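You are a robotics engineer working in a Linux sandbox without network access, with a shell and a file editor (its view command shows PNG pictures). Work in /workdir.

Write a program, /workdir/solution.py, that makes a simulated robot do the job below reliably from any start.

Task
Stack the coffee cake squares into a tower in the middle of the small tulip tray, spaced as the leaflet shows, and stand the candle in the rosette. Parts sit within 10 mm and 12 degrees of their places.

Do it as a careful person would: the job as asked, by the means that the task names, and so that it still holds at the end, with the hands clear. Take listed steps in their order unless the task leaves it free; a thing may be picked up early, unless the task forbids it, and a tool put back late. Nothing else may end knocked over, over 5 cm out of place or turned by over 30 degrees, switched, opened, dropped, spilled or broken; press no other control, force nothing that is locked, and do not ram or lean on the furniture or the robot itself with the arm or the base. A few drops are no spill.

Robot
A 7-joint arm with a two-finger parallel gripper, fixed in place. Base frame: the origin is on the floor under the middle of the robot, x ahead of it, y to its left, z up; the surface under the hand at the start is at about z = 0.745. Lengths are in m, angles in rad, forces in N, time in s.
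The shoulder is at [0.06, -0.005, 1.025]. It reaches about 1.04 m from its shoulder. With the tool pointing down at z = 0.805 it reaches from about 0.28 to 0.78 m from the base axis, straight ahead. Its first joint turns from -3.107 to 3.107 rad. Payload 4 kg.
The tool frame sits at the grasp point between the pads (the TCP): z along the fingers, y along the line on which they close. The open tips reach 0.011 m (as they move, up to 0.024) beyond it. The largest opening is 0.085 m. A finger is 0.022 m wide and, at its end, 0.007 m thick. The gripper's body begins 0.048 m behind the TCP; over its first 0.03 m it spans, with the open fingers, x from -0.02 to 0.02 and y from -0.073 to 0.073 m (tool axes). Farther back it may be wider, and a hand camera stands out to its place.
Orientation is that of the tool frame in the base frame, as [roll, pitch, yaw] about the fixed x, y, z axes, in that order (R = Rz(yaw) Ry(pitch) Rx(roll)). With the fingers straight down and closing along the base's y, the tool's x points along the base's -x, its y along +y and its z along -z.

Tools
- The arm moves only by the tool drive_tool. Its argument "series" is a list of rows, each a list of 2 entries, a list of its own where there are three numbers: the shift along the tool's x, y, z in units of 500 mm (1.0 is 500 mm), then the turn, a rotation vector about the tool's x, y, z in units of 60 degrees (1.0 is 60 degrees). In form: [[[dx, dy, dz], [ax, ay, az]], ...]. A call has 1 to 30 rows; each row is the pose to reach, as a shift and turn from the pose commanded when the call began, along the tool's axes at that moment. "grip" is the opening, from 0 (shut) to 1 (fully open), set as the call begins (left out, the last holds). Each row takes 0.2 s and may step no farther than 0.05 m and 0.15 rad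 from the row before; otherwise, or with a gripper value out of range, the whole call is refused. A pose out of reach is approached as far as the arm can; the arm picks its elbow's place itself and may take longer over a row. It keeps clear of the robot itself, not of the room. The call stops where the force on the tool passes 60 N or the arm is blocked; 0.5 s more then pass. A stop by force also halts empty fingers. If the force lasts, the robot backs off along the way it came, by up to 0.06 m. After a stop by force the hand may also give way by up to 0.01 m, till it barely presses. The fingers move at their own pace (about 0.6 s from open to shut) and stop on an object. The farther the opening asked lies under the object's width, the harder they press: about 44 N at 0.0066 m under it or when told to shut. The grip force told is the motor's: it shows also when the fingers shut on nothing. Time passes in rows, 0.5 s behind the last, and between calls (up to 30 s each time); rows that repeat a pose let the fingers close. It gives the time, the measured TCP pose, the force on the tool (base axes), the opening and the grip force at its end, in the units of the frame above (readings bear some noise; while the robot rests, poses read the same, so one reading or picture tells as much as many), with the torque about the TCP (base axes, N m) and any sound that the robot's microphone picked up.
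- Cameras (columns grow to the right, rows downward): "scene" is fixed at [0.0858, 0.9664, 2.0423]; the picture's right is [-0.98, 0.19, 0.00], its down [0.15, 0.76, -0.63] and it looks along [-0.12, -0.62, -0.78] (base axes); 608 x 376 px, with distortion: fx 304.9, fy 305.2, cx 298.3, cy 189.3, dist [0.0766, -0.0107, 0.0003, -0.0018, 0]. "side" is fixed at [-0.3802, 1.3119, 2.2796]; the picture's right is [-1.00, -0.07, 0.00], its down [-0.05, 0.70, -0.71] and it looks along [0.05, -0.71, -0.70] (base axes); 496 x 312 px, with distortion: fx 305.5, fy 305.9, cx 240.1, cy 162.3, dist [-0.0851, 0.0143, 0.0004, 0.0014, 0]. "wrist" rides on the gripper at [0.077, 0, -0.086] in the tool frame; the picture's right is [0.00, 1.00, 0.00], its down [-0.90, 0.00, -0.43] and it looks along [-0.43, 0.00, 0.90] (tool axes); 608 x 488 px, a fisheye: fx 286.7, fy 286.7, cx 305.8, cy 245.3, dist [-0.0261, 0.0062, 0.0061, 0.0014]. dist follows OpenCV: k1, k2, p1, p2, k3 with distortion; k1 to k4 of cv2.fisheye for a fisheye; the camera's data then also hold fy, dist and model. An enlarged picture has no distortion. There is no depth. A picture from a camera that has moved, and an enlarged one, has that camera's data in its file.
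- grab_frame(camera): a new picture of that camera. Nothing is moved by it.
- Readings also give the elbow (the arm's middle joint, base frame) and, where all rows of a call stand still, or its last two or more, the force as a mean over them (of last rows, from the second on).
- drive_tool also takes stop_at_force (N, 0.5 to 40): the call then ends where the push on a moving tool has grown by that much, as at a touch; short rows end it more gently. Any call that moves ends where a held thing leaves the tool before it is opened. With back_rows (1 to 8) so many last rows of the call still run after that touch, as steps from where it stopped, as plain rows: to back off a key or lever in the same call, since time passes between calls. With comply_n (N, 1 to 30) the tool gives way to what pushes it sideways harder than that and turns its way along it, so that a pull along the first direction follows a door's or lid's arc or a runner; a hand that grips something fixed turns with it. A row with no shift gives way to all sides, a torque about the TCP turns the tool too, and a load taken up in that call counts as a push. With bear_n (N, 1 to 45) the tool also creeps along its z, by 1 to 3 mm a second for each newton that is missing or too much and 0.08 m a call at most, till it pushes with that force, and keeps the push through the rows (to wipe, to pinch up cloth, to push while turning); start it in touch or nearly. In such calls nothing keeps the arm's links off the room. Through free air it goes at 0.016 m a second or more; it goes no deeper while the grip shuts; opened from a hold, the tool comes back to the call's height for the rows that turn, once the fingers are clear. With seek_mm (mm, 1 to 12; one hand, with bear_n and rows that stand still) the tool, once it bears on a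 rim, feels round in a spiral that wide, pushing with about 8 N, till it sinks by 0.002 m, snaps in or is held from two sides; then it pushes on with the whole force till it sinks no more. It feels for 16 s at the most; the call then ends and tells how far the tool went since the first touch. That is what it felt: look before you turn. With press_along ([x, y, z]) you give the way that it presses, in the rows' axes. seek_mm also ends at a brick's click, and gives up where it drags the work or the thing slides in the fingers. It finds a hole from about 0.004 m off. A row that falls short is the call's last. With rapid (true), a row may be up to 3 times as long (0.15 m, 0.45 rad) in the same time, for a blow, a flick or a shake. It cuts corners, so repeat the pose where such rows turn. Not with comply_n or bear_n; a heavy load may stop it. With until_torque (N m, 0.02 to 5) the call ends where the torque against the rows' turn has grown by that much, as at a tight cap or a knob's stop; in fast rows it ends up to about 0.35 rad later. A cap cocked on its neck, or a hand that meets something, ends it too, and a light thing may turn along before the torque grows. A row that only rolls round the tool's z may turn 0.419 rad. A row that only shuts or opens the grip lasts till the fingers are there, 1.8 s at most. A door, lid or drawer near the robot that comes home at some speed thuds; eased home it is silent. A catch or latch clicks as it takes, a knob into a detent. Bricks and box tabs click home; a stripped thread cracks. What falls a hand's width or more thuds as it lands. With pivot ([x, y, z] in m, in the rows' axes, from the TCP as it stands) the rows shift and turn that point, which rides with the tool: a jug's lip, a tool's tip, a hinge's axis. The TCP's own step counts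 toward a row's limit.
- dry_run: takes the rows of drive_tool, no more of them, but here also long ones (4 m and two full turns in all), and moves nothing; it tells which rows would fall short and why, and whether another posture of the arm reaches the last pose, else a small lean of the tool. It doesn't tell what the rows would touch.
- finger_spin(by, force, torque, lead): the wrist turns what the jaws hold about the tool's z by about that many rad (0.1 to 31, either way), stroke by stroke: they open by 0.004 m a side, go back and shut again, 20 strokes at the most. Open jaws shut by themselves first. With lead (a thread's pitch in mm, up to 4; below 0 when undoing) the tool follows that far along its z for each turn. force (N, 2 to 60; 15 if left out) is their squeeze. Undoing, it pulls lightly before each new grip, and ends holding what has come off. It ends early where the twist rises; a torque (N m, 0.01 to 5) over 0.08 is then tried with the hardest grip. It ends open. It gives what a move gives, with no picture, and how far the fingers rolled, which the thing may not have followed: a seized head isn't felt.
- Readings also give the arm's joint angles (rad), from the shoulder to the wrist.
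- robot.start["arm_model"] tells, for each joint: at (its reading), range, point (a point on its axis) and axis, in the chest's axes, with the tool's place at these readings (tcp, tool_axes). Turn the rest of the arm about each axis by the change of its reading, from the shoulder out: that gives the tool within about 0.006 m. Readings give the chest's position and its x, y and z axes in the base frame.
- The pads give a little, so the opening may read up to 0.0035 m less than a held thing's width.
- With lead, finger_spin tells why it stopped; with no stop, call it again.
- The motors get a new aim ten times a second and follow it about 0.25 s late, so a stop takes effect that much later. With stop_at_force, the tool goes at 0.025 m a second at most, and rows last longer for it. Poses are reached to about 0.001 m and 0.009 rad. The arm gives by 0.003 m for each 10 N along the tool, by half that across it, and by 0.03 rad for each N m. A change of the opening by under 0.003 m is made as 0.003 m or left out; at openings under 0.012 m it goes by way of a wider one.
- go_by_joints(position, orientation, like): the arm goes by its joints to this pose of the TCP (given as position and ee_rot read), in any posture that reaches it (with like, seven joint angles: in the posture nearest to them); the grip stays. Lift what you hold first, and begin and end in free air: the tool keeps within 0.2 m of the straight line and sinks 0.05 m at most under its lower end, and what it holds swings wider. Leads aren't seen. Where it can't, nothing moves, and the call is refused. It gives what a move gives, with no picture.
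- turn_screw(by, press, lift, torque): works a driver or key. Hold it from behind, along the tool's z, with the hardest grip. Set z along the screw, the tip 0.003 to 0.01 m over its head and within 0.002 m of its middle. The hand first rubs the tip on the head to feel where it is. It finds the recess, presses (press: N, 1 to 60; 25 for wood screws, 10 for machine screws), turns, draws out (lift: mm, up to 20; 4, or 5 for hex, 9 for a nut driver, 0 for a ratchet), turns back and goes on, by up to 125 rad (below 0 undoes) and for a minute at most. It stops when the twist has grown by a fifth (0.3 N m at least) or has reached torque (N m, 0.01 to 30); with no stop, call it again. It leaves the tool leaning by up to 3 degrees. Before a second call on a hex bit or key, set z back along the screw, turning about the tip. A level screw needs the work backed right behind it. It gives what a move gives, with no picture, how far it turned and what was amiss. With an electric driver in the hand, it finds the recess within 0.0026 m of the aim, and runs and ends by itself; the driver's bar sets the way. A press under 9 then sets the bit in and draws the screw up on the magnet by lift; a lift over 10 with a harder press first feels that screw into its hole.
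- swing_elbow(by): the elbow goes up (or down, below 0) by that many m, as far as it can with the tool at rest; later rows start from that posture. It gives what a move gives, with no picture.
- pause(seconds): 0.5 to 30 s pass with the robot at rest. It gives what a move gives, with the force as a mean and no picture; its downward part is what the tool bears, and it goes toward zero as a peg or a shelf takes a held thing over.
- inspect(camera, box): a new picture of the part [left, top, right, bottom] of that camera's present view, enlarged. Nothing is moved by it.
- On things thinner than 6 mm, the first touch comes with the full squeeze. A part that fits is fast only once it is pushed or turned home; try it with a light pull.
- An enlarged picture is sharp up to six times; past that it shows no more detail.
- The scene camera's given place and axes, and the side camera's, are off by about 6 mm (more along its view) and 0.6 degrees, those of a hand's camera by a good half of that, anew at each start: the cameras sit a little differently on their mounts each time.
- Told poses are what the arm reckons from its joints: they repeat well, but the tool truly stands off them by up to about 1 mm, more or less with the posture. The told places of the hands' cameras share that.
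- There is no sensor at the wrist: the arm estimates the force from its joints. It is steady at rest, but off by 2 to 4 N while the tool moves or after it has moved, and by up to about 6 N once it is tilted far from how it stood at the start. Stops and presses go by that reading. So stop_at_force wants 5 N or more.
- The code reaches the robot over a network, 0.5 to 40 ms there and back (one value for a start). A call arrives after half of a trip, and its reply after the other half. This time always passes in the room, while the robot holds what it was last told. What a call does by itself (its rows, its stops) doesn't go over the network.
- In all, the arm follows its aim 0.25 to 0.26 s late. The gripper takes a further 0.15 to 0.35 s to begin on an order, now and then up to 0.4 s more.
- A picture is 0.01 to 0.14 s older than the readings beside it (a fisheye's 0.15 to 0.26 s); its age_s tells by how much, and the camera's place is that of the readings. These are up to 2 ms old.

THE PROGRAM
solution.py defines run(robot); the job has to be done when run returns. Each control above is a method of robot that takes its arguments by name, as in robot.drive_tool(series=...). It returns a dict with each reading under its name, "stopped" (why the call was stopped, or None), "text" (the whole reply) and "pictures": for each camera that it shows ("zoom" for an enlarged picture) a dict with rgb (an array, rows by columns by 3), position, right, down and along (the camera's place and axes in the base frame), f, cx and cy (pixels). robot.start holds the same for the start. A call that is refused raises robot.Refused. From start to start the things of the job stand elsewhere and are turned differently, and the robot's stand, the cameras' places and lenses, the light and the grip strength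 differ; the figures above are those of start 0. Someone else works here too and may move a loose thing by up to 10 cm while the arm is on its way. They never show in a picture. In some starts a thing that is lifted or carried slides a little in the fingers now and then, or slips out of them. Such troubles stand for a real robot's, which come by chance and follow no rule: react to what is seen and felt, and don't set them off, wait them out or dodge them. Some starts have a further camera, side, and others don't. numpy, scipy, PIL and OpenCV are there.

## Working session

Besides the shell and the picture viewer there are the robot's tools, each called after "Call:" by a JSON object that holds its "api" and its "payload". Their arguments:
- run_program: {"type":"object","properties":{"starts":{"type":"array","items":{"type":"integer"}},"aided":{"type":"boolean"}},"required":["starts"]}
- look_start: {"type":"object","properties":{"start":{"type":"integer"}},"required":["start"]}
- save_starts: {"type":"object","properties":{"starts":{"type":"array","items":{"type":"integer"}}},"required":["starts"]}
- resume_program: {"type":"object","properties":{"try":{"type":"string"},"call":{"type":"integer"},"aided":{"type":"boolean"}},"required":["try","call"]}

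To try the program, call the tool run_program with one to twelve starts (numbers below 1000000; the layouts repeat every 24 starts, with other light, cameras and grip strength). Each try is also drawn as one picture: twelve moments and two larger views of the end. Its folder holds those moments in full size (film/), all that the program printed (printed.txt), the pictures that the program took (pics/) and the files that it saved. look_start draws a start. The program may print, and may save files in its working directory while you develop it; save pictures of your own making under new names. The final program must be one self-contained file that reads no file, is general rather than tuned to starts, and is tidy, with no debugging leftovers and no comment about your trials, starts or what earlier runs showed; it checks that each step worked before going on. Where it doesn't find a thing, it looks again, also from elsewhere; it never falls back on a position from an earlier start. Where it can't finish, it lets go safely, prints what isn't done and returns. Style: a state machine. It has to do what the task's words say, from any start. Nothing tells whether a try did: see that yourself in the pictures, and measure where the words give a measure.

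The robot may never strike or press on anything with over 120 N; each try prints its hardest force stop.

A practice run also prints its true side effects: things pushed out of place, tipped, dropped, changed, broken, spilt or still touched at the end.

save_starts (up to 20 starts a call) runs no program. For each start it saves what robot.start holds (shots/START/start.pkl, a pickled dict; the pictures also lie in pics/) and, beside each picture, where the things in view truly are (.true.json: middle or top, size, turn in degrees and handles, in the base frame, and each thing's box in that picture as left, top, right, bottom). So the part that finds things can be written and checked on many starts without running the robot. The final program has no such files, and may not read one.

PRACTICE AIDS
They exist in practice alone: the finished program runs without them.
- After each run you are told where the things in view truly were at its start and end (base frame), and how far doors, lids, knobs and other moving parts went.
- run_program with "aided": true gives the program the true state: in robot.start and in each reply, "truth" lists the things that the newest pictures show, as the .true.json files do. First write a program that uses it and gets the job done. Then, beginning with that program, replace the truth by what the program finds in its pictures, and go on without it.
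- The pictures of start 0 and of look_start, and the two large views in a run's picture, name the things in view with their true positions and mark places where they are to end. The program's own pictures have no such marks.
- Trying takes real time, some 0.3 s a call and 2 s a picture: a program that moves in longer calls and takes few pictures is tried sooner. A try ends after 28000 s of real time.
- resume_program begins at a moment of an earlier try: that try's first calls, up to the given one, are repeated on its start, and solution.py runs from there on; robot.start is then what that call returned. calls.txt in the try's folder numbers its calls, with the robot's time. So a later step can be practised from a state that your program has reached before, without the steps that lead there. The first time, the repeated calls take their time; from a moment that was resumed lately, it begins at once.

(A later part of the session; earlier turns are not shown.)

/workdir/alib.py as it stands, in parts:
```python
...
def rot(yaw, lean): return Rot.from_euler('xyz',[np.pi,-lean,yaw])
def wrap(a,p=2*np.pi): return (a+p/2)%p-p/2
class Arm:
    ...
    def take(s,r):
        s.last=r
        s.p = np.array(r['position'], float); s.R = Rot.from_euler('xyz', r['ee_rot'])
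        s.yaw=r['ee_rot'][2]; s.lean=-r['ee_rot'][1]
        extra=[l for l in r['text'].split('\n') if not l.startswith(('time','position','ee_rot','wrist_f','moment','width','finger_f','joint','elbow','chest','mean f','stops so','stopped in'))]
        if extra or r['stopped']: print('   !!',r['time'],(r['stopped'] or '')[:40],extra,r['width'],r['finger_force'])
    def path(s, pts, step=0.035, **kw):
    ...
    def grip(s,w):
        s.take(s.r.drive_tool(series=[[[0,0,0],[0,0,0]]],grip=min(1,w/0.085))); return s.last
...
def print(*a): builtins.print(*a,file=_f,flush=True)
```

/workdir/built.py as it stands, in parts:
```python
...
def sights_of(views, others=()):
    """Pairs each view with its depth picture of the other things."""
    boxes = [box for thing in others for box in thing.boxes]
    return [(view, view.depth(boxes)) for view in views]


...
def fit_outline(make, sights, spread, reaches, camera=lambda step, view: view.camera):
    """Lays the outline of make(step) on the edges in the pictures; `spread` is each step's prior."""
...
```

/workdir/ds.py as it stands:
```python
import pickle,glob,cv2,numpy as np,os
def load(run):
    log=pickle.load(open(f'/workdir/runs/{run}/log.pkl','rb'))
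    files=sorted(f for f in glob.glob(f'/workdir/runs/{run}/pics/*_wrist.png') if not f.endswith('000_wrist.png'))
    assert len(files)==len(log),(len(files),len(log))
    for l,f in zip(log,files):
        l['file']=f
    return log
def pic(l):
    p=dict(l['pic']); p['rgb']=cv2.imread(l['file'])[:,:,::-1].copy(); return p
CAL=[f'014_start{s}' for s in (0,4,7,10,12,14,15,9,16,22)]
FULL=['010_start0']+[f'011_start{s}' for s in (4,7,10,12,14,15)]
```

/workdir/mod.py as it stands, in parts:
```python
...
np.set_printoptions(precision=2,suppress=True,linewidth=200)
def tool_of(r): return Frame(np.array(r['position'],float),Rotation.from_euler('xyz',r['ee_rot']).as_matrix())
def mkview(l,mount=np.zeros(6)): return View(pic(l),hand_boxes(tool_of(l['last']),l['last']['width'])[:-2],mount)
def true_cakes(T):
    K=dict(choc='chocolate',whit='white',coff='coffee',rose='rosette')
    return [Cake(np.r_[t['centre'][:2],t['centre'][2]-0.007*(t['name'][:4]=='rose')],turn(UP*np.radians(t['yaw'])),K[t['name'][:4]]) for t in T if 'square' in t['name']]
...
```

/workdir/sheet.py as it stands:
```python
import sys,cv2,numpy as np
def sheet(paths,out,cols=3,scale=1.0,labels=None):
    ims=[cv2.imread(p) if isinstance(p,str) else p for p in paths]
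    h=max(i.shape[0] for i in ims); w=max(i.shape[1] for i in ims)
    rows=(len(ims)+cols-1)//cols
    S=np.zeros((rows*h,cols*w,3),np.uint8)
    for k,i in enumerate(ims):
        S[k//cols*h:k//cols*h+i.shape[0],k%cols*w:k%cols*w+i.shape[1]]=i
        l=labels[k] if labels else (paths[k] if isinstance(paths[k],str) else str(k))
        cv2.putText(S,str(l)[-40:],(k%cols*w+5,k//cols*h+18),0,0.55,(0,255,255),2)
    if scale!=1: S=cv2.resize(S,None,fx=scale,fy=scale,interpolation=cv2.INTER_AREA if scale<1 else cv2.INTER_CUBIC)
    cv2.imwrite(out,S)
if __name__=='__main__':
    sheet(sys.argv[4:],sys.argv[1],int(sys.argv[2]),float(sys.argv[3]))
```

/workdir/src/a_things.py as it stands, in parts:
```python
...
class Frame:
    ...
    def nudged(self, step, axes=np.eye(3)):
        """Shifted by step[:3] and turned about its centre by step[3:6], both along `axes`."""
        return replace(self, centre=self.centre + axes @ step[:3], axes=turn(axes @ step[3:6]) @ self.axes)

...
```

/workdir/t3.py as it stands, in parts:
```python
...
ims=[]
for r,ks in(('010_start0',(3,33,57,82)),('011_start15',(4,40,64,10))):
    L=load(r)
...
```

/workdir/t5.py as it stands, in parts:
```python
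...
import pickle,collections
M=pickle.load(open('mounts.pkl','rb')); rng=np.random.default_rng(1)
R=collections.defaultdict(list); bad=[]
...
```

View /workdir/v/a.png

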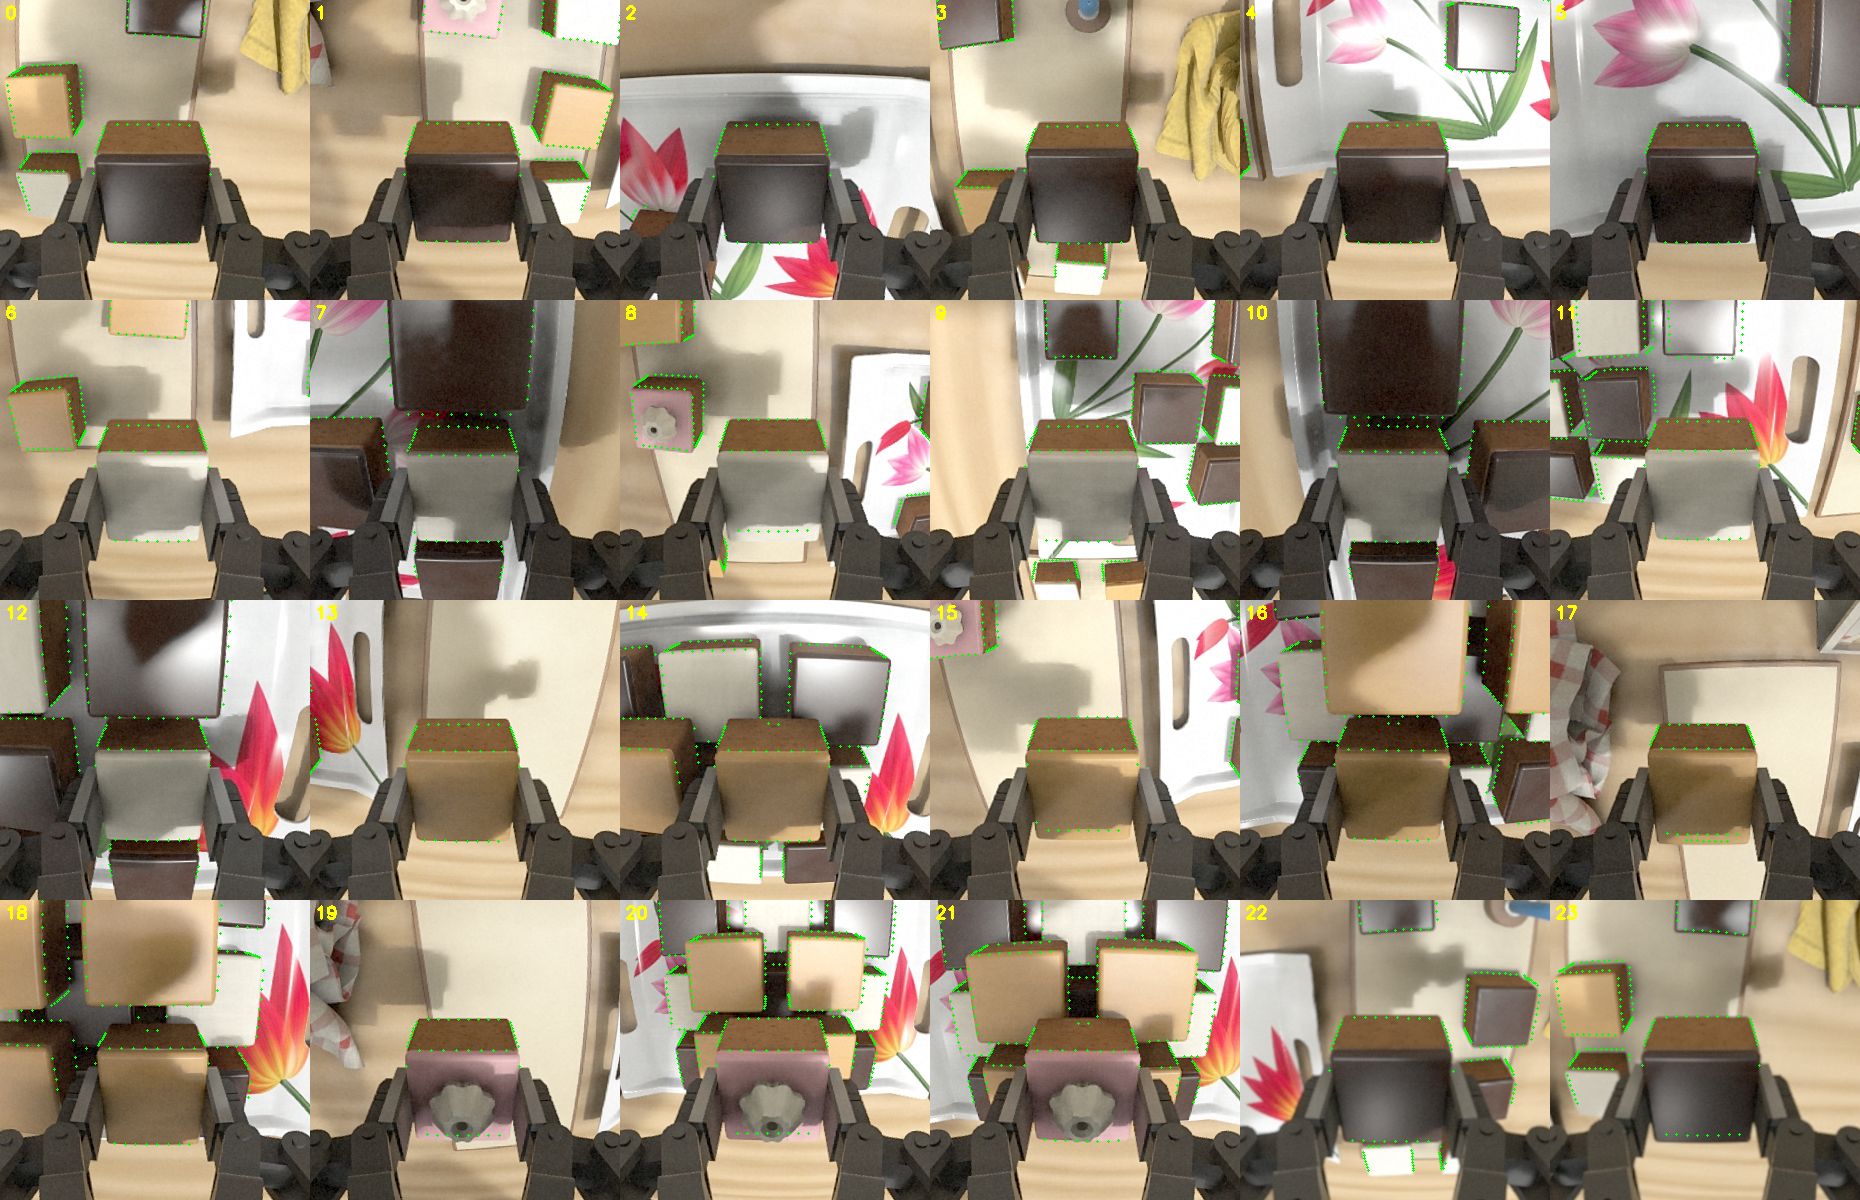

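```bash
cd /workdir; cat > t6.py <<'EOF'
from mod import *
import pickle,collections
M=pickle.load(open('mounts.pkl','rb'))
out=[]
for r in FULL:
    n=int(r.split('start')[1]); L=load(r)
    for k,l in enumerate(L):
        if l['tag'] not in('lifted',): continue
        v=mkview(l,M[n]); T=true_cakes(l['truth']); tool=tool_of(l['last'])
        t=min(T,key=lambda t:np.linalg.norm((t.centre-tool.out([0,0,.02])))); others=[o for o in T if o is not t]
        if np.linalg.norm((t.centre-tool.out([0,0,.02])))>0.012: continue
        S=sights_of([v],others); w=l['last']['width']
        def make(s):
            c=t.nudged(np.r_[0,s[0],0,0,0,s[1]],tool.axes); A=tool.axes
            sc=np.diag(np.array([1,w/0.048,1])+[s[2],s[3],s[4]])
            return replace(c,axes=A@sc@A.T@c.axes)
        f=fit_outline(make,S,[.001,.02,.03,.03,.03],(0.003,0.002,0.0015)); out.append(np.r_[n,w*1e3,l['last']['finger_force'],f.step[2]*48+48,f.step[3]*48+w*1e3,f.step[4]*36+36,f.support])
out=np.array(out)
for n in np.unique(out[:,0]): print(np.median(out[out[:,0]==n],0),out[out[:,0]==n].std(0))
o=out[np.argsort(out[:,1])]; print(o[::8])
EOF
time python3 t6.py
```

```text
[ 0.   44.4   2.   47.97 44.44 36.35  0.99] [0.   0.66 0.61 0.72 0.69 0.75 0.04]
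[ 4.   44.3   2.2  46.7  44.02 36.77  0.98] [0.   0.34 0.48 0.99 0.43 0.85 0.13]
[ 7.   44.8   2.   47.7  44.67 35.85  0.98] [0.   0.21 0.33 0.69 0.21 0.85 0.03]
[10.   44.7   2.05 46.26 44.36 36.42  0.87] [0.   0.26 0.46 1.16 0.38 1.2  0.09]
[12.   44.9   1.9  47.26 44.91 37.24  0.97] [0.   0.23 0.44 0.84 0.33 0.81 0.08]
[14.   44.6   2.1  47.54 44.43 36.11  0.98] [0.   0.49 0.57 0.86 0.53 0.91 0.05]
[15.   44.4   1.55 47.27 44.48 36.37  0.97] [0.   0.44 0.47 1.24 0.6  0.86 0.04]
[[ 0.   42.8   3.1  48.22 42.89 35.58  0.91]
 [ 4.   43.9   2.4  45.52 43.75 37.8   1.  ]
 [10.   44.1   2.2  44.04 44.17 34.97  0.82]
 [10.   44.4   1.4  46.49 44.63 36.25  0.84]
 [15.   44.4   0.8  48.   44.32 35.94  0.96]
 [12.   44.4   2.1  47.51 44.64 36.24  0.99]
 [ 4.   44.6   2.3  47.41 44.01 36.82  0.94]
 [10.   44.7   2.   44.97 44.63 34.89  0.89]
 [14.   44.8   2.   47.49 44.9  36.07  1.  ]
 [ 7.   44.8   2.3  49.   44.54 34.6   0.98]
 [15.   44.9   1.5  48.98 44.5  34.92  0.93]
 [12.   44.9   2.1  47.26 44.22 37.99  0.76]
 [12.   45.2   1.2  47.65 45.06 37.24  1.  ]]
real	0m7.175s
user	0m7.011s
sys	0m0.207s
```

```bash
cd /workdir; ls runs/010_start0/pics | grep zoom; ls runs/011_start4/pics | grep -c zoom; python3 - <<'EOF'
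from mod import *
import glob
Z=sorted(glob.glob('runs/010_start0/pics/*zoom*.png'))+sorted(glob.glob('runs/011_start4/pics/*zoom*.png'))
L=load('010_start0'); ims=[cv2.imread(l['file']) for l in L if l['tag'] in('candle','chover')]
sheet([cv2.resize(i[100:404,150:454],None,fx=2,fy=2,interpolation=cv2.INTER_CUBIC) for i in ims]+[cv2.imread(z) for z in Z],'v/a.png',4,0.8)
import json
for s in (0,5,9,13,17,21):
    j=json.load(open(f'shots/{s}/pics/000_scene.json')); print(s,j['position'],j['along'],j['f'])
print(open(Z[0].replace('png','json')).read())
EOF
```

```text
255_zoom.json
255_zoom.png
258_zoom.json
258_zoom.png
267_zoom.json
267_zoom.png
6
0 [0.0858, 0.9664, 2.0423] [-0.1192, -0.6174, -0.7775] 304.9
5 [-0.326, -1.5704, 2.329] [-0.0151, 0.6978, -0.7161] 391.3
9 [-0.2646, -1.2768, 1.8986] [-0.0449, 0.7907, -0.6106] 312.9
13 [0.0184, 1.065, 1.972] [-0.0853, -0.6787, -0.7295] 297.3
17 [-0.1576, 0.9137, 2.2376] [-0.0277, -0.5244, -0.851] 305.1
21 [-0.0364, -1.0382, 2.2405] [-0.1135, 0.4977, -0.8599] 317.5
{"position": [0.7685, -0.3834, 1.076], "right": [-0.4472, -0.8944, 0.0033], "down": [-0.8903, 0.4455, 0.0944], "along": [-0.0859, 0.0393, -0.9955], "f": 773.7, "cx": 306.5, "cy": 126.4, "age_s": 0.245}
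```

View /workdir/v/a.png

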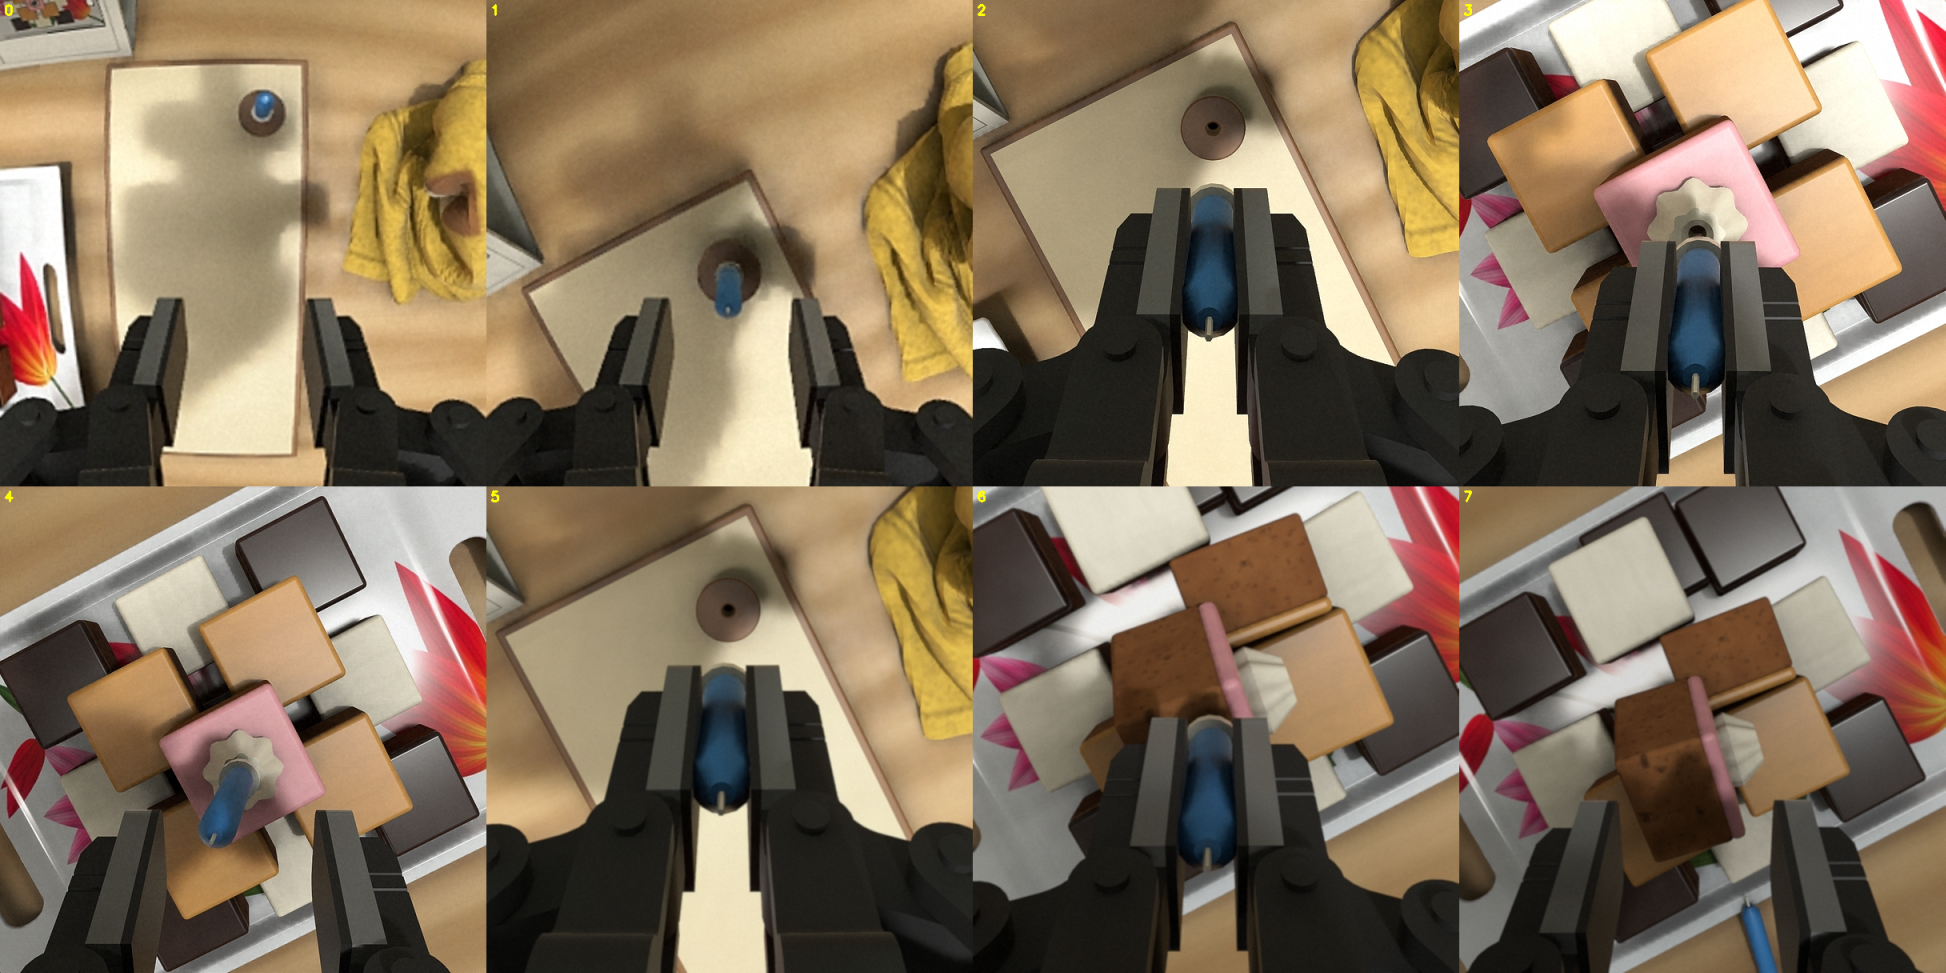

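```bash
cd /workdir; grep -n -E "moved|pick|!!|want" runs/011_start4/out.txt | cut -c1-190 | head -70; grep -rh "dry" runs/*/printed.txt | head -5; grep -h "!!" runs/011_start*/out.txt | cut -c12-110 | sed 's/[0-9.]//g' | sort | uniq -c | sort -rn | head
```

```text
2:choco 0 0 pick ('choco', [0.655, -0.284, 0.773], -88.0, 0) 0.03 0 0.015
3:   !! 25.5 stopped in row 1: the held thing left the tool; the commanded pose is now the measured one ['stopped in row 1: the held thing left the tool; the commanded pose is now the measur
8:   want [ 0.578 -0.061] 2 0.0515
9:     moved placed ('small', [0.49, -0.05, 0.761], -88.0, 0)
10:     moved placed ('choco', [0.564, -0.062, 0.767], -88.0, 0)
11:choco 1 1 pick ('choco', [0.575, -0.366, 0.773], -84.0, 0) 0.1 0 0.0149
16:   want [0.5517 0.0162] 2 0.0526
17:     moved placed ('choco', [0.552, 0.016, 0.767], -88.0, 0)
18:choco 1 -1 pick ('choco', [0.575, 0.246, 0.773], -90.0, 0) 0.0 0 0.0144
23:   want [ 0.5562 -0.1117] 2 0.0518
24:     moved placed ('choco', [0.559, -0.112, 0.767], -88.0, 0)
25:choco -1 1 pick ('choco', [0.655, -0.366, 0.773], -88.0, 0) 0.03 0.1 0.014
30:   want [0.4238 0.0127] 2 0.0526
31:     moved placed ('choco', [0.424, 0.013, 0.767], -88.0, 0)
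32:choco -1 -1 pick ('choco', [0.735, -0.284, 0.773], -85.0, 0) 0.09 0.2 0.0129
37:   want [ 0.4283 -0.1152] 2 0.0518
38:     moved placed ('choco', [0.429, -0.116, 0.767], -88.0, 0)
39:white 1 0 pick ('white', [0.655, 0.164, 0.773], -91.0, 0) -0.02 0 0.015
44:   want [ 0.554  -0.0468] 2 0.0518
45:     moved placed ('white', [0.554, -0.046, 0.8], 2.0, 0)
46:white -1 0 pick ('white', [0.495, 0.164, 0.773], -91.0, 0) -0.02 0 0.015
51:   want [ 0.426  -0.0522] 2 0.0526
52:     moved placed ('white', [0.426, -0.052, 0.767], 2.0, 0)
53:white 0 1 pick ('white', [0.495, -0.284, 0.773], -83.0, 0) 0.12 0 0.014
58:   want [0.4878 0.014 ] 2 0.0518
59:     moved placed ('white', [0.488, 0.014, 0.767], -88.0, 0)
60:white 0 -1 pick ('white', [0.495, -0.366, 0.773], -94.0, 0) -0.07 0 0.0149
65:   want [ 0.4922 -0.114 ] 2 0.0526
66:     moved placed ('white', [0.493, -0.114, 0.767], -88.0, 0)
67:coffe 0.5 0.5 pick ('coffe', [0.495, 0.246, 0.773], -89.0, 0) 0.02 0 0.015
69:   !! 160.4 stopped in row 3: the held thing left the tool; the commanded pose is now the measured one ['stopped in row 3: the held thing left the tool; the commanded pose is now the meas
71:coffe 0.5 0.5 pick ('coffe', [0.495, 0.246, 0.773], -89.0, 0) 0.02 0 0.015
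75:   !! 170.8 stopped in row 5: the held thing left the tool; the commanded pose is now the measured one ['stopped in row 5: the held thing left the tool; the commanded pose is now the meas
77:   want [ 0.5209 -0.0169] 2 0.0526
78:     moved placed ('choco', [0.565, -0.064, 0.765], -88.0, 0)
79:     moved placed ('white', [0.554, -0.05, 0.8], 2.0, 0)
80:     moved placed ('white', [0.486, 0.014, 0.767], -90.0, 0)
81:     moved placed ('coffe', [0.478, -0.067, 0.767], 4.0, 180)
82:coffe 0.5 -0.5 pick ('coffe', [0.575, -0.284, 0.773], -85.0, 0) 0.09 0 0.0149
83:   !! 180.1 stopped in row 1: the held thing left the tool; the commanded pose is now the measured one ['stopped in row 1: the held thing left the tool; the commanded pose is now the meas
86:coffe 0.5 -0.5 pick ('coffe', [0.575, 0.164, 0.773], -96.0, 0) -0.1 0 0.0149
90:   !! 194.3 stopped in row 5: the held thing left the tool; the commanded pose is now the measured one ['stopped in row 5: the held thing left the tool; the commanded pose is now the meas
92:   want [ 0.5231 -0.0809] 2 0.0526
93:     moved placed ('white', [0.55, -0.049, 0.8], -1.0, 0)
94:     moved placed ('coffe', [0.495, -0.08, 0.809], -106.0, 90)
95:coffe -0.5 0.5 pick ('coffe', [0.576, -0.284, 0.773], -83.0, 0) 0.12 0 0.0149
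100:   want [ 0.4569 -0.0181] 2 0.0515
101:     moved placed ('coffe', [0.457, -0.018, 0.803], -89.0, 0)
102:coffe -0.5 -0.5 pick ('coffe', [0.735, 0.246, 0.773], -93.0, 0) -0.05 0.1 0.0139
107:   want [ 0.4591 -0.0821] 2 0.0526
108:     moved placed ('coffe', [0.505, -0.077, 0.809], -96.0, 90)
109:     moved placed ('coffe', [0.482, -0.067, 0.767], 8.0, 180)
110:     moved placed ('coffe', [0.46, -0.08, 0.803], -91.0, 0)
111:roset 0 0 pick ('roset', [0.648, 0.268, 0.78], 157.0, 0) -0.4 0 0.0146
112:   !! 233.8 stopped in row 1: the held thing left the tool; the commanded pose is now the measured one ['stopped in row 1: the held thing left the tool; the commanded pose is now the mea
115:     moved lost ('roset', [0.636, 0.177, 0.779], 177.0, 90)
116:roset 0 0 pick ('roset', [0.636, 0.177, 0.779], 177.0, 90) -0.05 0 0.0149
121:   want [ 0.49  -0.049] 2 0.0518
122:     moved placed ('roset', [0.477, -0.049, 0.853], 173.0, 90)
131:   !! 268.1 None ['heard: thud'] 0.0299 0.1
132:     moved end ('roset', [0.476, -0.047, 0.853], 170.0, 90)
133:     moved end ('birth', [0.343, -0.023, 0.757], -93.0, 77)
     21  stopped in row : the held thing left the tool; the commanded pose is now the measured one ['stopp
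      9 stopped in row : the held thing left the tool; the commanded pose is now the measured one ['stoppe
      1 stopped in row : the held thing left the tool; the commanded pose is now the measured one ['stopp
      1  stopped in row : the held thing left the tool; the commanded pose is now the measured one ['heard
      1  None ['heard: thud']  
```

```bash
cd /workdir; python3 - <<'EOF'
import glob,re
for f in sorted(glob.glob('runs/011_start*/out.txt')):
    L=open(f).read().split('\n')
    for i,l in enumerate(L):
        if l.startswith('   grip'):
            _,t,w,F=l.split()
            nxt=[x for x in L[i+1:i+7] if x.strip().startswith(('lifted','above'))][:2]
            m=[re.search(r'\[(.*)\]',x).group(1).split() for x in nxt]
            slid=any(abs(float(v[2])-20)>3 for v in m)
            if float(F)>3.6 or float(F)<0.9 or slid: print(f[9:17],'|',L[i-1][:50].strip(),'|',t,w,F,'|',' ; '.join(re.sub(' +',' ',x)[:60] for x in nxt))
EOF
```

```text
start10/ | coffe 0.5 0.5 pick ('coffe', [0.495, 0.246, 0.773] | 154.0 0.0441 6.7 |  lifted 154.8 0.0444 0.1 [ 0.4 1.3 56.8] 0 0 ;  lifted 160.8 0.0447 1.0 [-0.2 -0.1 21.2] 0 0
start10/ | roset 0 0 pick ('roset', [0.655, 0.246, 0.78], -96 | 212.1 0.0444 2.5 |  lifted 213.8 0.0441 2.1 [ 0.8 0.8 12.7] 0 0 ;  above 216.1 0.0441 2.3 [ 1. 0.6 12.7] 0 0
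start12/ | choco -1 -1 pick ('choco', [0.726, -0.285, 0.773], | 81.7 0.0428 17.1 |  lifted 83.0 0.0444 0.0 [-5.1 -0.6 75.2] 0 0 ;  lifted 90.0 0.044 0.1 [ -9. -1.5 111.6] 0 0
start12/ | !! 88.0 stopped in row 1: the held thing left t | 88.0 0.0456 1.4 |  lifted 90.0 0.044 0.1 [ -9. -1.5 111.6] 0 0 ;  lifted 95.4 0.0449 2.5 [ 0.3 -1.2 18.1] 0 0
start12/ | !! 125.3 stopped in row 1: the held thing left | 125.3 0.0452 4.2 |  lifted 126.8 0.0444 0.1 [ -0.2 -1.4 103.1] 0 0 ;  lifted 133.6 0.0444 0.1 [ 1.000e-01 -2.300e+00 1.122e+02] 0
start12/ | !! 131.5 stopped in row 1: the held thing left | 131.5 0.0456 2.2 |  lifted 133.6 0.0444 0.1 [ 1.000e-01 -2.300e+00 1.122e+02] 0 ;  lifted 140.3 0.0444 0.2 [-2.3 -1.5 78. ] 0 0
start12/ | white -1 0 pick ('white', [0.485, -0.284, 0.773], | 139.2 0.044 6.6 |  lifted 140.3 0.0444 0.2 [-2.3 -1.5 78. ] 0 0
start12/ | !! 144.6 stopped in row 1: the held thing left | 144.6 0.0456 2.6 |  lifted 145.9 0.044 0.2 [ 0.2 0.8 93.3] 0 0 ;  lifted 151.8 0.0444 2.8 [ 0.1 -0.9 21.1] 0 0
start12/ | !! 219.8 stopped in row 1: the held thing left | 219.8 0.0452 1.9 |  lifted 221.4 0.0444 0.0 [ -9.5 -0.7 111.1] 0 0 ;  lifted 226.8 0.0444 2.1 [ 0.2 -0.1 17.6] 0 0
start12/ | !! 241.1 stopped in row 1: the held thing left | 241.1 0.052 2.0 |  lifted 242.8 0.0449 1.9 [ 0.1 -0.7 13.9] 0 0 ;  above 245.4 0.0449 1.0 [ 0.3 -0.5 17.7] 1 0
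start14/ | !! 52.7 stopped in row 1: the held thing left t | 52.7 0.0466 0.1 |  lifted 54.4 0.0448 1.9 [ 0.9 0.1 21.5] 0 0 ;  above 57.5 0.0448 2.3 [ 1.1 0.5 20.6] 0 0
start14/ | choco -1 -1 pick ('choco', [0.735, -0.284, 0.773], | 85.3 0.0437 13.5 |  lifted 86.4 0.0437 0.0 [-11.4 -0.2 76.7] 0 0 ;  lifted 91.7 0.0444 2.0 [-1.2 0. 20.1] 0 0
start14/ | white 0 1 pick ('white', [0.535, -0.454, 0.763], - | 134.8 0.0437 3.8 |  lifted 136.5 0.0437 3.4 [-1. 0.3 21.1] 0 0 ;  above 140.6 0.0437 3.4 [-1. -0.5 20.7] 0 0
start14/ | coffe 0.5 -0.5 pick ('coffe', [0.575, -0.284, 0.77 | 179.8 0.0433 4.4 |  lifted 181.4 0.0433 3.7 [ 0.5 0. 21.3] 1 0 ;  above 183.1 0.0433 3.7 [ 0.4 -0.1 21.4] 0 0
start14/ | roset 0 0 pick ('roset', [0.655, 0.246, 0.78], -96 | 220.5 0.0451 1.8 |  lifted 222.8 0.044 0.0 [ 4.2 3.9 122.5] 3 1
start14/ | roset 0 0 pick ('roset', [0.659, 0.241, 0.78], -94 | 227.8 0.0448 1.9 |  lifted 229.5 0.0448 1.7 [ 0. 0.6 14.3] 0 0 ;  above 231.9 0.0448 1.9 [ 0.3 0.3 13.4] 0 0
start15/ | choco 1 -1 pick ('choco', [0.571, 0.249, 0.773], - | 47.7 0.0449 1.3 |  lifted 49.2 0.0449 1.4 [ 0.9 -0.1 19.7] 0 0 ;  above 52.1 0.0449 1.1 [ 0.9 -0.4 26.6] 0 0
start15/ | white 1 0 pick ('white', [0.489, 0.17, 0.773], -93 | 90.0 0.0449 1.7 |  lifted 91.2 0.0437 0.0 [-1.1 -1. 88.2] 0 -1 ;  lifted 97.1 0.0444 1.6 [ 0.2 -0. 21.5] 0 0
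start15/ | white 0 -1 pick ('white', [0.495, -0.366, 0.773], | 140.7 0.0449 2.2 |  lifted 142.2 0.0449 1.2 [-0.2 -0.4 27.9] 0 0 ;  above 144.2 0.0449 1.8 [ 0.2 0.4 27.7] 0 0
start15/ | coffe 0.5 -0.5 pick ('coffe', [0.575, -0.284, 0.77 | 167.8 0.0432 15.2 |  lifted 168.9 0.0451 0.0 [ 0.4 0.5 71.6] 0 0 ;  lifted 175.0 0.0444 0.1 [ 0.2 0.6 57.1] 0 0
start15/ | coffe 0.5 -0.5 pick ('coffe', [0.575, -0.285, 0.77 | 174.0 0.0439 15.4 |  lifted 175.0 0.0444 0.1 [ 0.2 0.6 57.1] 0 0 ;  lifted 181.3 0.0444 0.8 [ 1. -0.1 19.7] 0 0
start15/ | roset 0 0 pick ('roset', [0.651, 0.247, 0.78], -98 | 219.8 0.0449 1.7 |  lifted 221.3 0.0444 0.1 [ -4.3 -4.6 104.2] 0 -1 ;  lifted 226.8 0.0449 1.5 [-0.5 -0.5 13.6] 1 0
start15/ | roset 0 0 pick ('roset', [0.647, 0.252, 0.78], -99 | 225.1 0.0449 1.9 |  lifted 226.8 0.0449 1.5 [-0.5 -0.5 13.6] 1 0 ;  above 229.5 0.0449 1.4 [-0. -0.3 14.3] 0 0
start4/o | coffe 0.5 0.5 pick ('coffe', [0.495, 0.246, 0.773] | 159.6 0.04 19.0 |  lifted 160.4 0.0454 0.0 [ 0.7 -0.3 56. ] 0 0 ;  lifted 165.9 0.0436 2.4 [-0.2 0.2 21.6] 0 0
start4/o | !! 180.1 stopped in row 1: the held thing left | 180.1 0.0457 1.0 |  lifted 182.1 0.0436 0.1 [ 8.000e-01 -1.000e-01 1.121e+02] 0 ;  lifted 190.4 0.0443 2.1 [ 0.9 -0.1 20.2] 0 0
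start4/o | !! 233.8 stopped in row 1: the held thing left | 233.8 0.0461 0.8 |  lifted 235.6 0.0439 0.0 [ 25.4 87.9 125.8] 90 20 ;  lifted 241.6 0.0446 3.6 [ 0.2 0. 14.8] 90 0
start4/o | roset 0 0 pick ('roset', [0.636, 0.177, 0.779], 17 | 239.9 0.0454 3.2 |  lifted 241.6 0.0446 3.6 [ 0.2 0. 14.8] 90 0 ;  above 243.9 0.0446 2.8 [-0.6 1. 14. ] 90 1
start7/o | choco 1 1 pick ('choco', [0.655, -0.266, 0.773], - | 36.2 0.0485 2.0 |  lifted 37.7 0.044 0.0 [ 13.9 -22.2 108.3] 0 1 ;  lifted 42.9 0.0451 2.4 [-0.8 -0.2 20.9] 0 0
start7/o | choco -1 -1 pick ('choco', [0.735, -0.184, 0.773], | 82.8 0.044 4.4 |  lifted 83.9 0.044 0.0 [-4.6 -0.5 82.9] 0 0 ;  lifted 88.9 0.0448 1.8 [-0.1 0.6 21. ] 1 0
start7/o | coffe -0.5 -0.5 pick ('coffe', [0.731, 0.346, 0.77 | 197.2 0.0396 14.2 |  lifted 198.1 0.0451 1.9 [-3.3 0.3 28.1] 1 0 ;  above 201.0 0.0451 2.3 [-3.3 0. 27.9] 1 0
start7/o | roset 0 0 pick ('roset', [0.651, 0.349, 0.78], -98 | 211.6 0.0448 2.6 |  lifted 213.3 0.0448 2.5 [ 0.2 0.5 14.6] 0 0 ;  above 215.8 0.0448 2.6 [-0.6 0.5 13.7] 0 0
```

```bash
cd /workdir; cat > exp.py <<'EOF'
import builtins
_f=open('out.txt','w')
def print(*a): builtins.print(*a,file=_f,flush=True)
def run(robot):
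    a=Arm(robot); a.take=lambda r,a=a:(setattr(a,'last',r),setattr(a,'p',np.array(r['position'],float)),setattr(a,'R',Rot.from_euler('xyz',r['ee_rot'])),setattr(a,'yaw',r['ee_rot'][2]),setattr(a,'lean',-r['ee_rot'][1]))
    a.take(robot.go_by_joints(position=[0.55,0,1.0],orientation=[np.pi,-0.1,0],like=[0,0.4,0,1.4,0,1.1,0]))
    d=robot.dry_run(series=[[[0,0,0.2],[0,0,0]],[[0.8,0,0.2],[0,0,0]],[[0,0,0.2],[0,-1,0]],[[0,0,0.2],[0,0,2.9]]]); print(d.keys(),d['text'])
    d=robot.dry_run(series=[[[0,0,0.2],[0,0,0]]]); print({k:v for k,v in d.items() if k!='truth'})
    def world(): return [t for t in robot.grab_frame(camera='scene')['truth'] if 'square' in t['name']]
    def rd(): return f"{a.last['width']*1e3:.1f}/{a.last['finger_force']:.1f}"+('!' if a.last['stopped'] else '')
    def go(pts,**k):
        poses=np.vstack([np.r_[a.p,a.yaw,a.lean],pts]); out=[]
        for p,q in zip(poses,poses[1:]):
            n=max(1,int(np.ceil(max(np.linalg.norm((q-p)[:3])/0.025,np.linalg.norm((q-p)[3:])/0.13)))); out+=[p+(q-p)*i/n for i in range(1,n+1)]
        while out:
            part,out=out[:30],out[30:]
            a.take(robot.drive_tool(series=[[list(a.R.inv().apply(q[:3]-a.p)/0.5),list((a.R.inv()*rot(q[3],q[4])).as_rotvec()/(np.pi/3))] for q in part],**k))
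    T=[t for t in world() if t['centre'][0]<0.6]
    for t0 in T[:6]:
        for rep in range(5):
            t=min(world(),key=lambda t:np.linalg.norm(np.array(t['centre'])-t0['centre'])); c=t['centre']; yaw=wrap(np.radians(t['yaw']),np.pi/2)
            z=t['foot_top_z'][0]+0.018+0.0195
            go([[*a.p[:2],0.86,a.yaw,a.lean],[*c[:2],0.86,yaw,0],[*c[:2],z+0.01,yaw,0]],grip=0.06/0.085); go([[*c[:2],z,yaw,0]])
            s=[]; a.grip(0.044); s.append(rd())
            for k in range(4): a.take(robot.pause(seconds=0.5)); s.append(rd())
            go([[*c[:2],z+0.03,yaw,0]]); s.append('up '+rd()); a.take(robot.pause(seconds=0.5)); s.append(rd())
            o=min(world(),key=lambda t:np.linalg.norm(np.array(t['centre'])-a.p)); s.append(str(np.round((o['centre']-a.p)*1e3)))
            go([[*c[:2],z+0.001,yaw,0]]); a.grip(0.06)
            print(t['name'][:5],rep,' '.join(s))
EOF
cat alib.py exp.py > solution.py
```

```text
(no output)
```

Call:
{"api": "run_program", "payload": {"starts": [12], "aided": true}}

```text
start 12: the program ran to its end; ended at 391 s after 394 calls; force stops 0; side effects: none; picture: runs/015_start12/film.png
truly, at the start (base frame, m): small tulip tray middle [0.595, -0.063, 0.761], turned -89.0 degrees; chocolate-topped cake square middle [0.646, -0.286, 0.773], turned -88.0 degrees; white-iced cake square middle [0.489, -0.4, 0.773], turned 162.0 degrees; white-iced cake square middle [0.655, 0.164, 0.773], turned -91.0 degrees; white-iced cake square middle [0.486, -0.287, 0.773], turned -83.0 degrees; chocolate-topped cake square middle [0.566, -0.368, 0.773], turned -84.0 degrees; chocolate-topped cake square middle [0.726, -0.285, 0.773], turned -85.0 degrees; white-iced cake square middle [0.495, 0.164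, 0.773], turned -91.0 degrees; chocolate-topped cake square middle [0.571, 0.256, 0.773], turned -73.0 degrees; chocolate-topped cake square middle [0.646, -0.368, 0.773], turned -87.0 degrees; coffee-iced cake square middle [0.593, 0.153, 0.773], turned -90.0 degrees; coffee-iced cake square middle [0.495, 0.246, 0.773], turned -89.0 degrees; coffee-iced cake square middle [0.735, 0.246, 0.773], turned -93.0 degrees; coffee-iced cake square middle [0.566, -0.286, 0.773], turned -84.0 degrees; rosette cake square middle [0.655, 0.246, 0.78], turned -96.0 degrees; birthday candle middle [0.726, -0.367, 0.798], turned -90.0 degrees
truly, at the end (base frame, m): small tulip tray middle [0.595, -0.063, 0.761], turned -89.0 degrees; chocolate-topped cake square middle [0.646, -0.286, 0.773], turned -88.0 degrees; white-iced cake square middle [0.494, -0.396, 0.773], turned 162.0 degrees; white-iced cake square middle [0.655, 0.164, 0.773], turned -91.0 degrees; white-iced cake square middle [0.488, -0.283, 0.773], turned -83.0 degrees; chocolate-topped cake square middle [0.566, -0.365, 0.773], turned -84.0 degrees; chocolate-topped cake square middle [0.726, -0.285, 0.773], turned -85.0 degrees; white-iced cake square middle [0.494, 0.167, 0.773], turned -91.0 degrees; chocolate-topped cake square middle [0.571, 0.26, 0.773], turned -73.0 degrees; chocolate-topped cake square middle [0.646, -0.368, 0.773], turned -87.0 degrees; coffee-iced cake square middle [0.593, 0.158, 0.773], turned -90.0 degrees; coffee-iced cake square middle [0.495, 0.246, 0.773], turned -89.0 degrees; coffee-iced cake square middle [0.735, 0.246, 0.773], turned -93.0 degrees; coffee-iced cake square middle [0.566, -0.286, 0.773], turned -84.0 degrees; rosette cake square middle [0.655, 0.246,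 0.78], turned -96.0 degrees; birthday candle middle [0.726, -0.367, 0.798], turned -90.0 degrees
```

```bash
cd /workdir; cat $(ls -d runs/*/ | tail -1)out.txt
```

```text
dict_keys(['stopped', 'text', 'would fall short', 'truth', 'pictures']) would fall short: row 2, 3, 4 (row 2: joint 4 at its end (1 is at the shoulder); short by 0.161 m and 0.0 rad; another posture of the arm reaches the last pose)
{'stopped': None, 'text': 'every row is in reach', 'every row is in reach': '', 'pictures': {}}
white 0 45.2/1.6 45.2/2.1 45.2/2.0 45.2/2.3 45.2/2.1 up 44.4/2.1 44.4/2.0 [  1.   1. -20.]
white 1 44.9/2.4 44.9/1.7 44.9/1.9 44.9/2.0 44.9/2.1 up 44.9/1.6 44.9/2.1 [  1.   0. -20.]
white 2 44.4/2.2 44.4/2.3 44.4/2.4 44.4/2.3 44.4/1.9 up 44.4/2.2 44.4/1.5 [  1.   0. -20.]
white 3 41.7/15.9 45.2/2.0 45.2/1.8 45.2/2.1 45.2/2.0 up 44.9/1.6 45.2/1.9 [  1.   0. -19.]
white 4 44.9/1.5 44.9/1.8 44.9/2.1 44.9/1.3 44.9/1.7 up 44.9/1.8 44.9/1.9 [  1.   0. -19.]
white 0 44.9/1.5 44.9/2.5 44.9/1.9 44.9/2.5 44.9/1.9 up 44.9/2.0 44.9/2.4 [ -1.   1. -20.]
white 1 44.4/2.3 44.4/2.0 44.4/2.3 44.4/2.1 44.4/2.3 up 44.4/2.3 44.4/2.1 [  1.   1. -19.]
white 2 45.2/2.1 45.2/2.2 45.2/1.6 45.2/1.7 45.2/2.5 up 45.2/1.4 45.2/1.3 [  0.   0. -20.]
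white 3 45.2/2.4 45.2/2.6 45.2/2.0 45.2/2.3 45.2/1.8 up 45.2/1.4 45.2/1.0 [  0.   1. -20.]
white 4 44.9/1.7 44.9/2.0 44.9/1.8 44.9/2.0 44.9/2.7 up 44.9/1.8 44.9/2.0 [ -0.   0. -20.]
choco 0 44.9/2.6 44.9/2.3 44.9/1.9 44.9/2.4 44.9/1.6 up 44.9/1.9 44.9/1.9 [ -0.  -0. -20.]
choco 1 44.4/6.8 45.2/4.8 45.2/0.4 53.6/0.1 44.9/2.8 up 44.4/2.0 44.4/1.9 [  1.   0. -20.]
choco 2 44.9/3.1 44.4/2.4 44.4/2.9 44.4/2.3 44.4/2.9 up 44.4/2.6 44.4/2.4 [ -0.   1. -20.]
choco 3 45.2/1.5 45.2/1.7 45.2/2.0 45.2/1.9 45.2/1.8 up 45.2/1.4 45.2/1.3 [ -1.   0. -19.]
choco 4 45.2/2.1 45.2/1.7 45.2/1.8 45.2/2.3 45.2/1.8 up 44.9/1.7 44.9/1.7 [  0.   0. -20.]
white 0 44.9/1.8 44.9/1.4 44.9/2.0 44.9/2.1 44.9/2.3 up 44.9/1.6 44.9/2.0 [ -0.   1. -21.]
white 1 44.9/2.1 44.9/2.1 44.9/2.3 44.9/1.9 44.9/1.9 up 44.9/2.0 44.9/2.2 [  1.   1. -19.]
white 2 44.9/2.4 44.9/2.2 44.9/2.4 44.9/2.3 44.9/1.6 up 44.9/2.1 44.9/1.9 [  0.   1. -20.]
white 3 44.4/2.6 44.4/1.9 44.4/2.3 44.4/2.3 44.4/2.3 up 44.4/2.3 44.4/2.1 [  0.   1. -21.]
white 4 45.2/1.8 45.2/1.3 45.2/1.0 45.2/2.5 45.2/1.3 up 45.2/1.8 45.2/1.6 [ -0.   1. -20.]
choco 0 44.9/1.4 44.9/2.0 44.9/1.5 44.9/1.9 44.9/1.9 up 44.9/2.1 44.9/2.3 [ -1.   1. -21.]
choco 1 44.9/2.6 44.9/1.8 44.9/1.9 44.9/2.3 44.9/2.2 up 44.9/2.3 44.9/1.5 [ -1.   1. -21.]
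choco 2 44.4/2.9 44.4/2.3 44.4/2.0 44.4/2.1 44.4/2.5 up 44.4/2.1 44.4/2.0 [  0.   1. -20.]
choco 3 44.4/5.9 44.9/1.9 44.9/2.1 44.9/1.3 44.9/1.8 up 44.9/2.3 44.9/2.3 [  0.   1. -20.]
choco 4 44.9/1.7 44.9/2.4 44.9/2.0 44.9/2.2 44.9/1.7 up 44.9/1.6 44.9/1.4 [  1.   1. -20.]
coffe 0 44.4/2.2 44.4/2.3 44.4/2.4 44.4/2.4 44.4/2.0 up 44.4/2.3 44.4/2.2 [ -0.   1. -20.]
coffe 1 45.2/2.0 45.2/1.7 45.2/2.0 45.2/1.4 45.2/1.8 up 45.2/1.4 45.2/2.0 [ -1.   1. -19.]
coffe 2 44.9/1.7 44.9/1.7 44.9/1.7 44.9/1.9 44.9/1.8 up 44.9/1.5 44.9/1.7 [  1.   1. -19.]
coffe 3 44.9/1.5 44.9/2.3 44.9/2.3 44.9/1.8 44.9/2.3 up 44.9/2.4 44.9/2.0 [ -0.   1. -20.]
coffe 4 44.9/1.9 44.9/1.8 44.9/1.5 44.9/2.2 44.9/2.6 up 44.9/1.8 44.9/2.1 [  0.   1. -19.]
```

```bash
cd /workdir; python3 - <<'EOF'
s=open('exp.py').read()
s=s[:s.index("    T=[t for t in world()")]
s=s.replace("    d=robot.dry_run(series=[[[0,0,0.2],[0,0,0]],[[0.8,0,0.2],[0,0,0]],[[0,0,0.2],[0,-1,0]],[[0,0,0.2],[0,0,2.9]]]); print(d.keys(),d['text'])\n","").replace("    d=robot.dry_run(series=[[[0,0,0.2],[0,0,0]]]); print({k:v for k,v in d.items() if k!='truth'})\n","")
s+='''    T=[t for t in world() if t['centre'][0]<0.66 and 'ros' not in t['name']]
    for t,seq in zip(T,[(60,44),(51,44),(60,45.3),(60,43),(60,47.5,44),(60,49,46),(52,47,43.5)]):
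        c=t['centre']; yaw=wrap(np.radians(t['yaw']),np.pi/2)
        z=t['foot_top_z'][0]+0.018+0.0195; lean=0.1*(c[0]>0.6)
        go([[*a.p[:2],0.86,a.yaw,a.lean],[c[0]-lean*0.02,c[1],0.86,yaw,lean],[c[0]-lean*0.02,c[1],z+0.01,yaw,lean]],grip=0.06/0.085); go([[c[0]-lean*0.02,c[1],z,yaw,lean]])
        bad=[]; ok=[]
        for rep in range(30):
            s=[]; odd=False
            for w in seq[rep>0:0:-1][:0]+seq:
                a.grip(w/1e3)
                if w<48.5: s.append(rd()); odd|=bool(a.last['stopped']) or a.last['finger_force']>4.6 or abs(a.last['width']*1e3-w-0.5)>1.5
            f=a.last['finger_force']; w=a.last['width']
            a.take(robot.pause(seconds=0.5)); s.append(rd()); odd|=abs(a.last['finger_force']-f)>1.5 or abs(a.last['width']-w)>0.0006
            (bad if odd else ok).append(' '.join(s))
        a.grip(0.06)
        print(seq,t['name'][:5],c,len(bad),'|',' ; '.join(bad[:6]),'| ok',ok[:3])
'''
open('exp.py','w').write(s)
EOF
cat alib.py exp.py > solution.py
```

```text
(no output)
```

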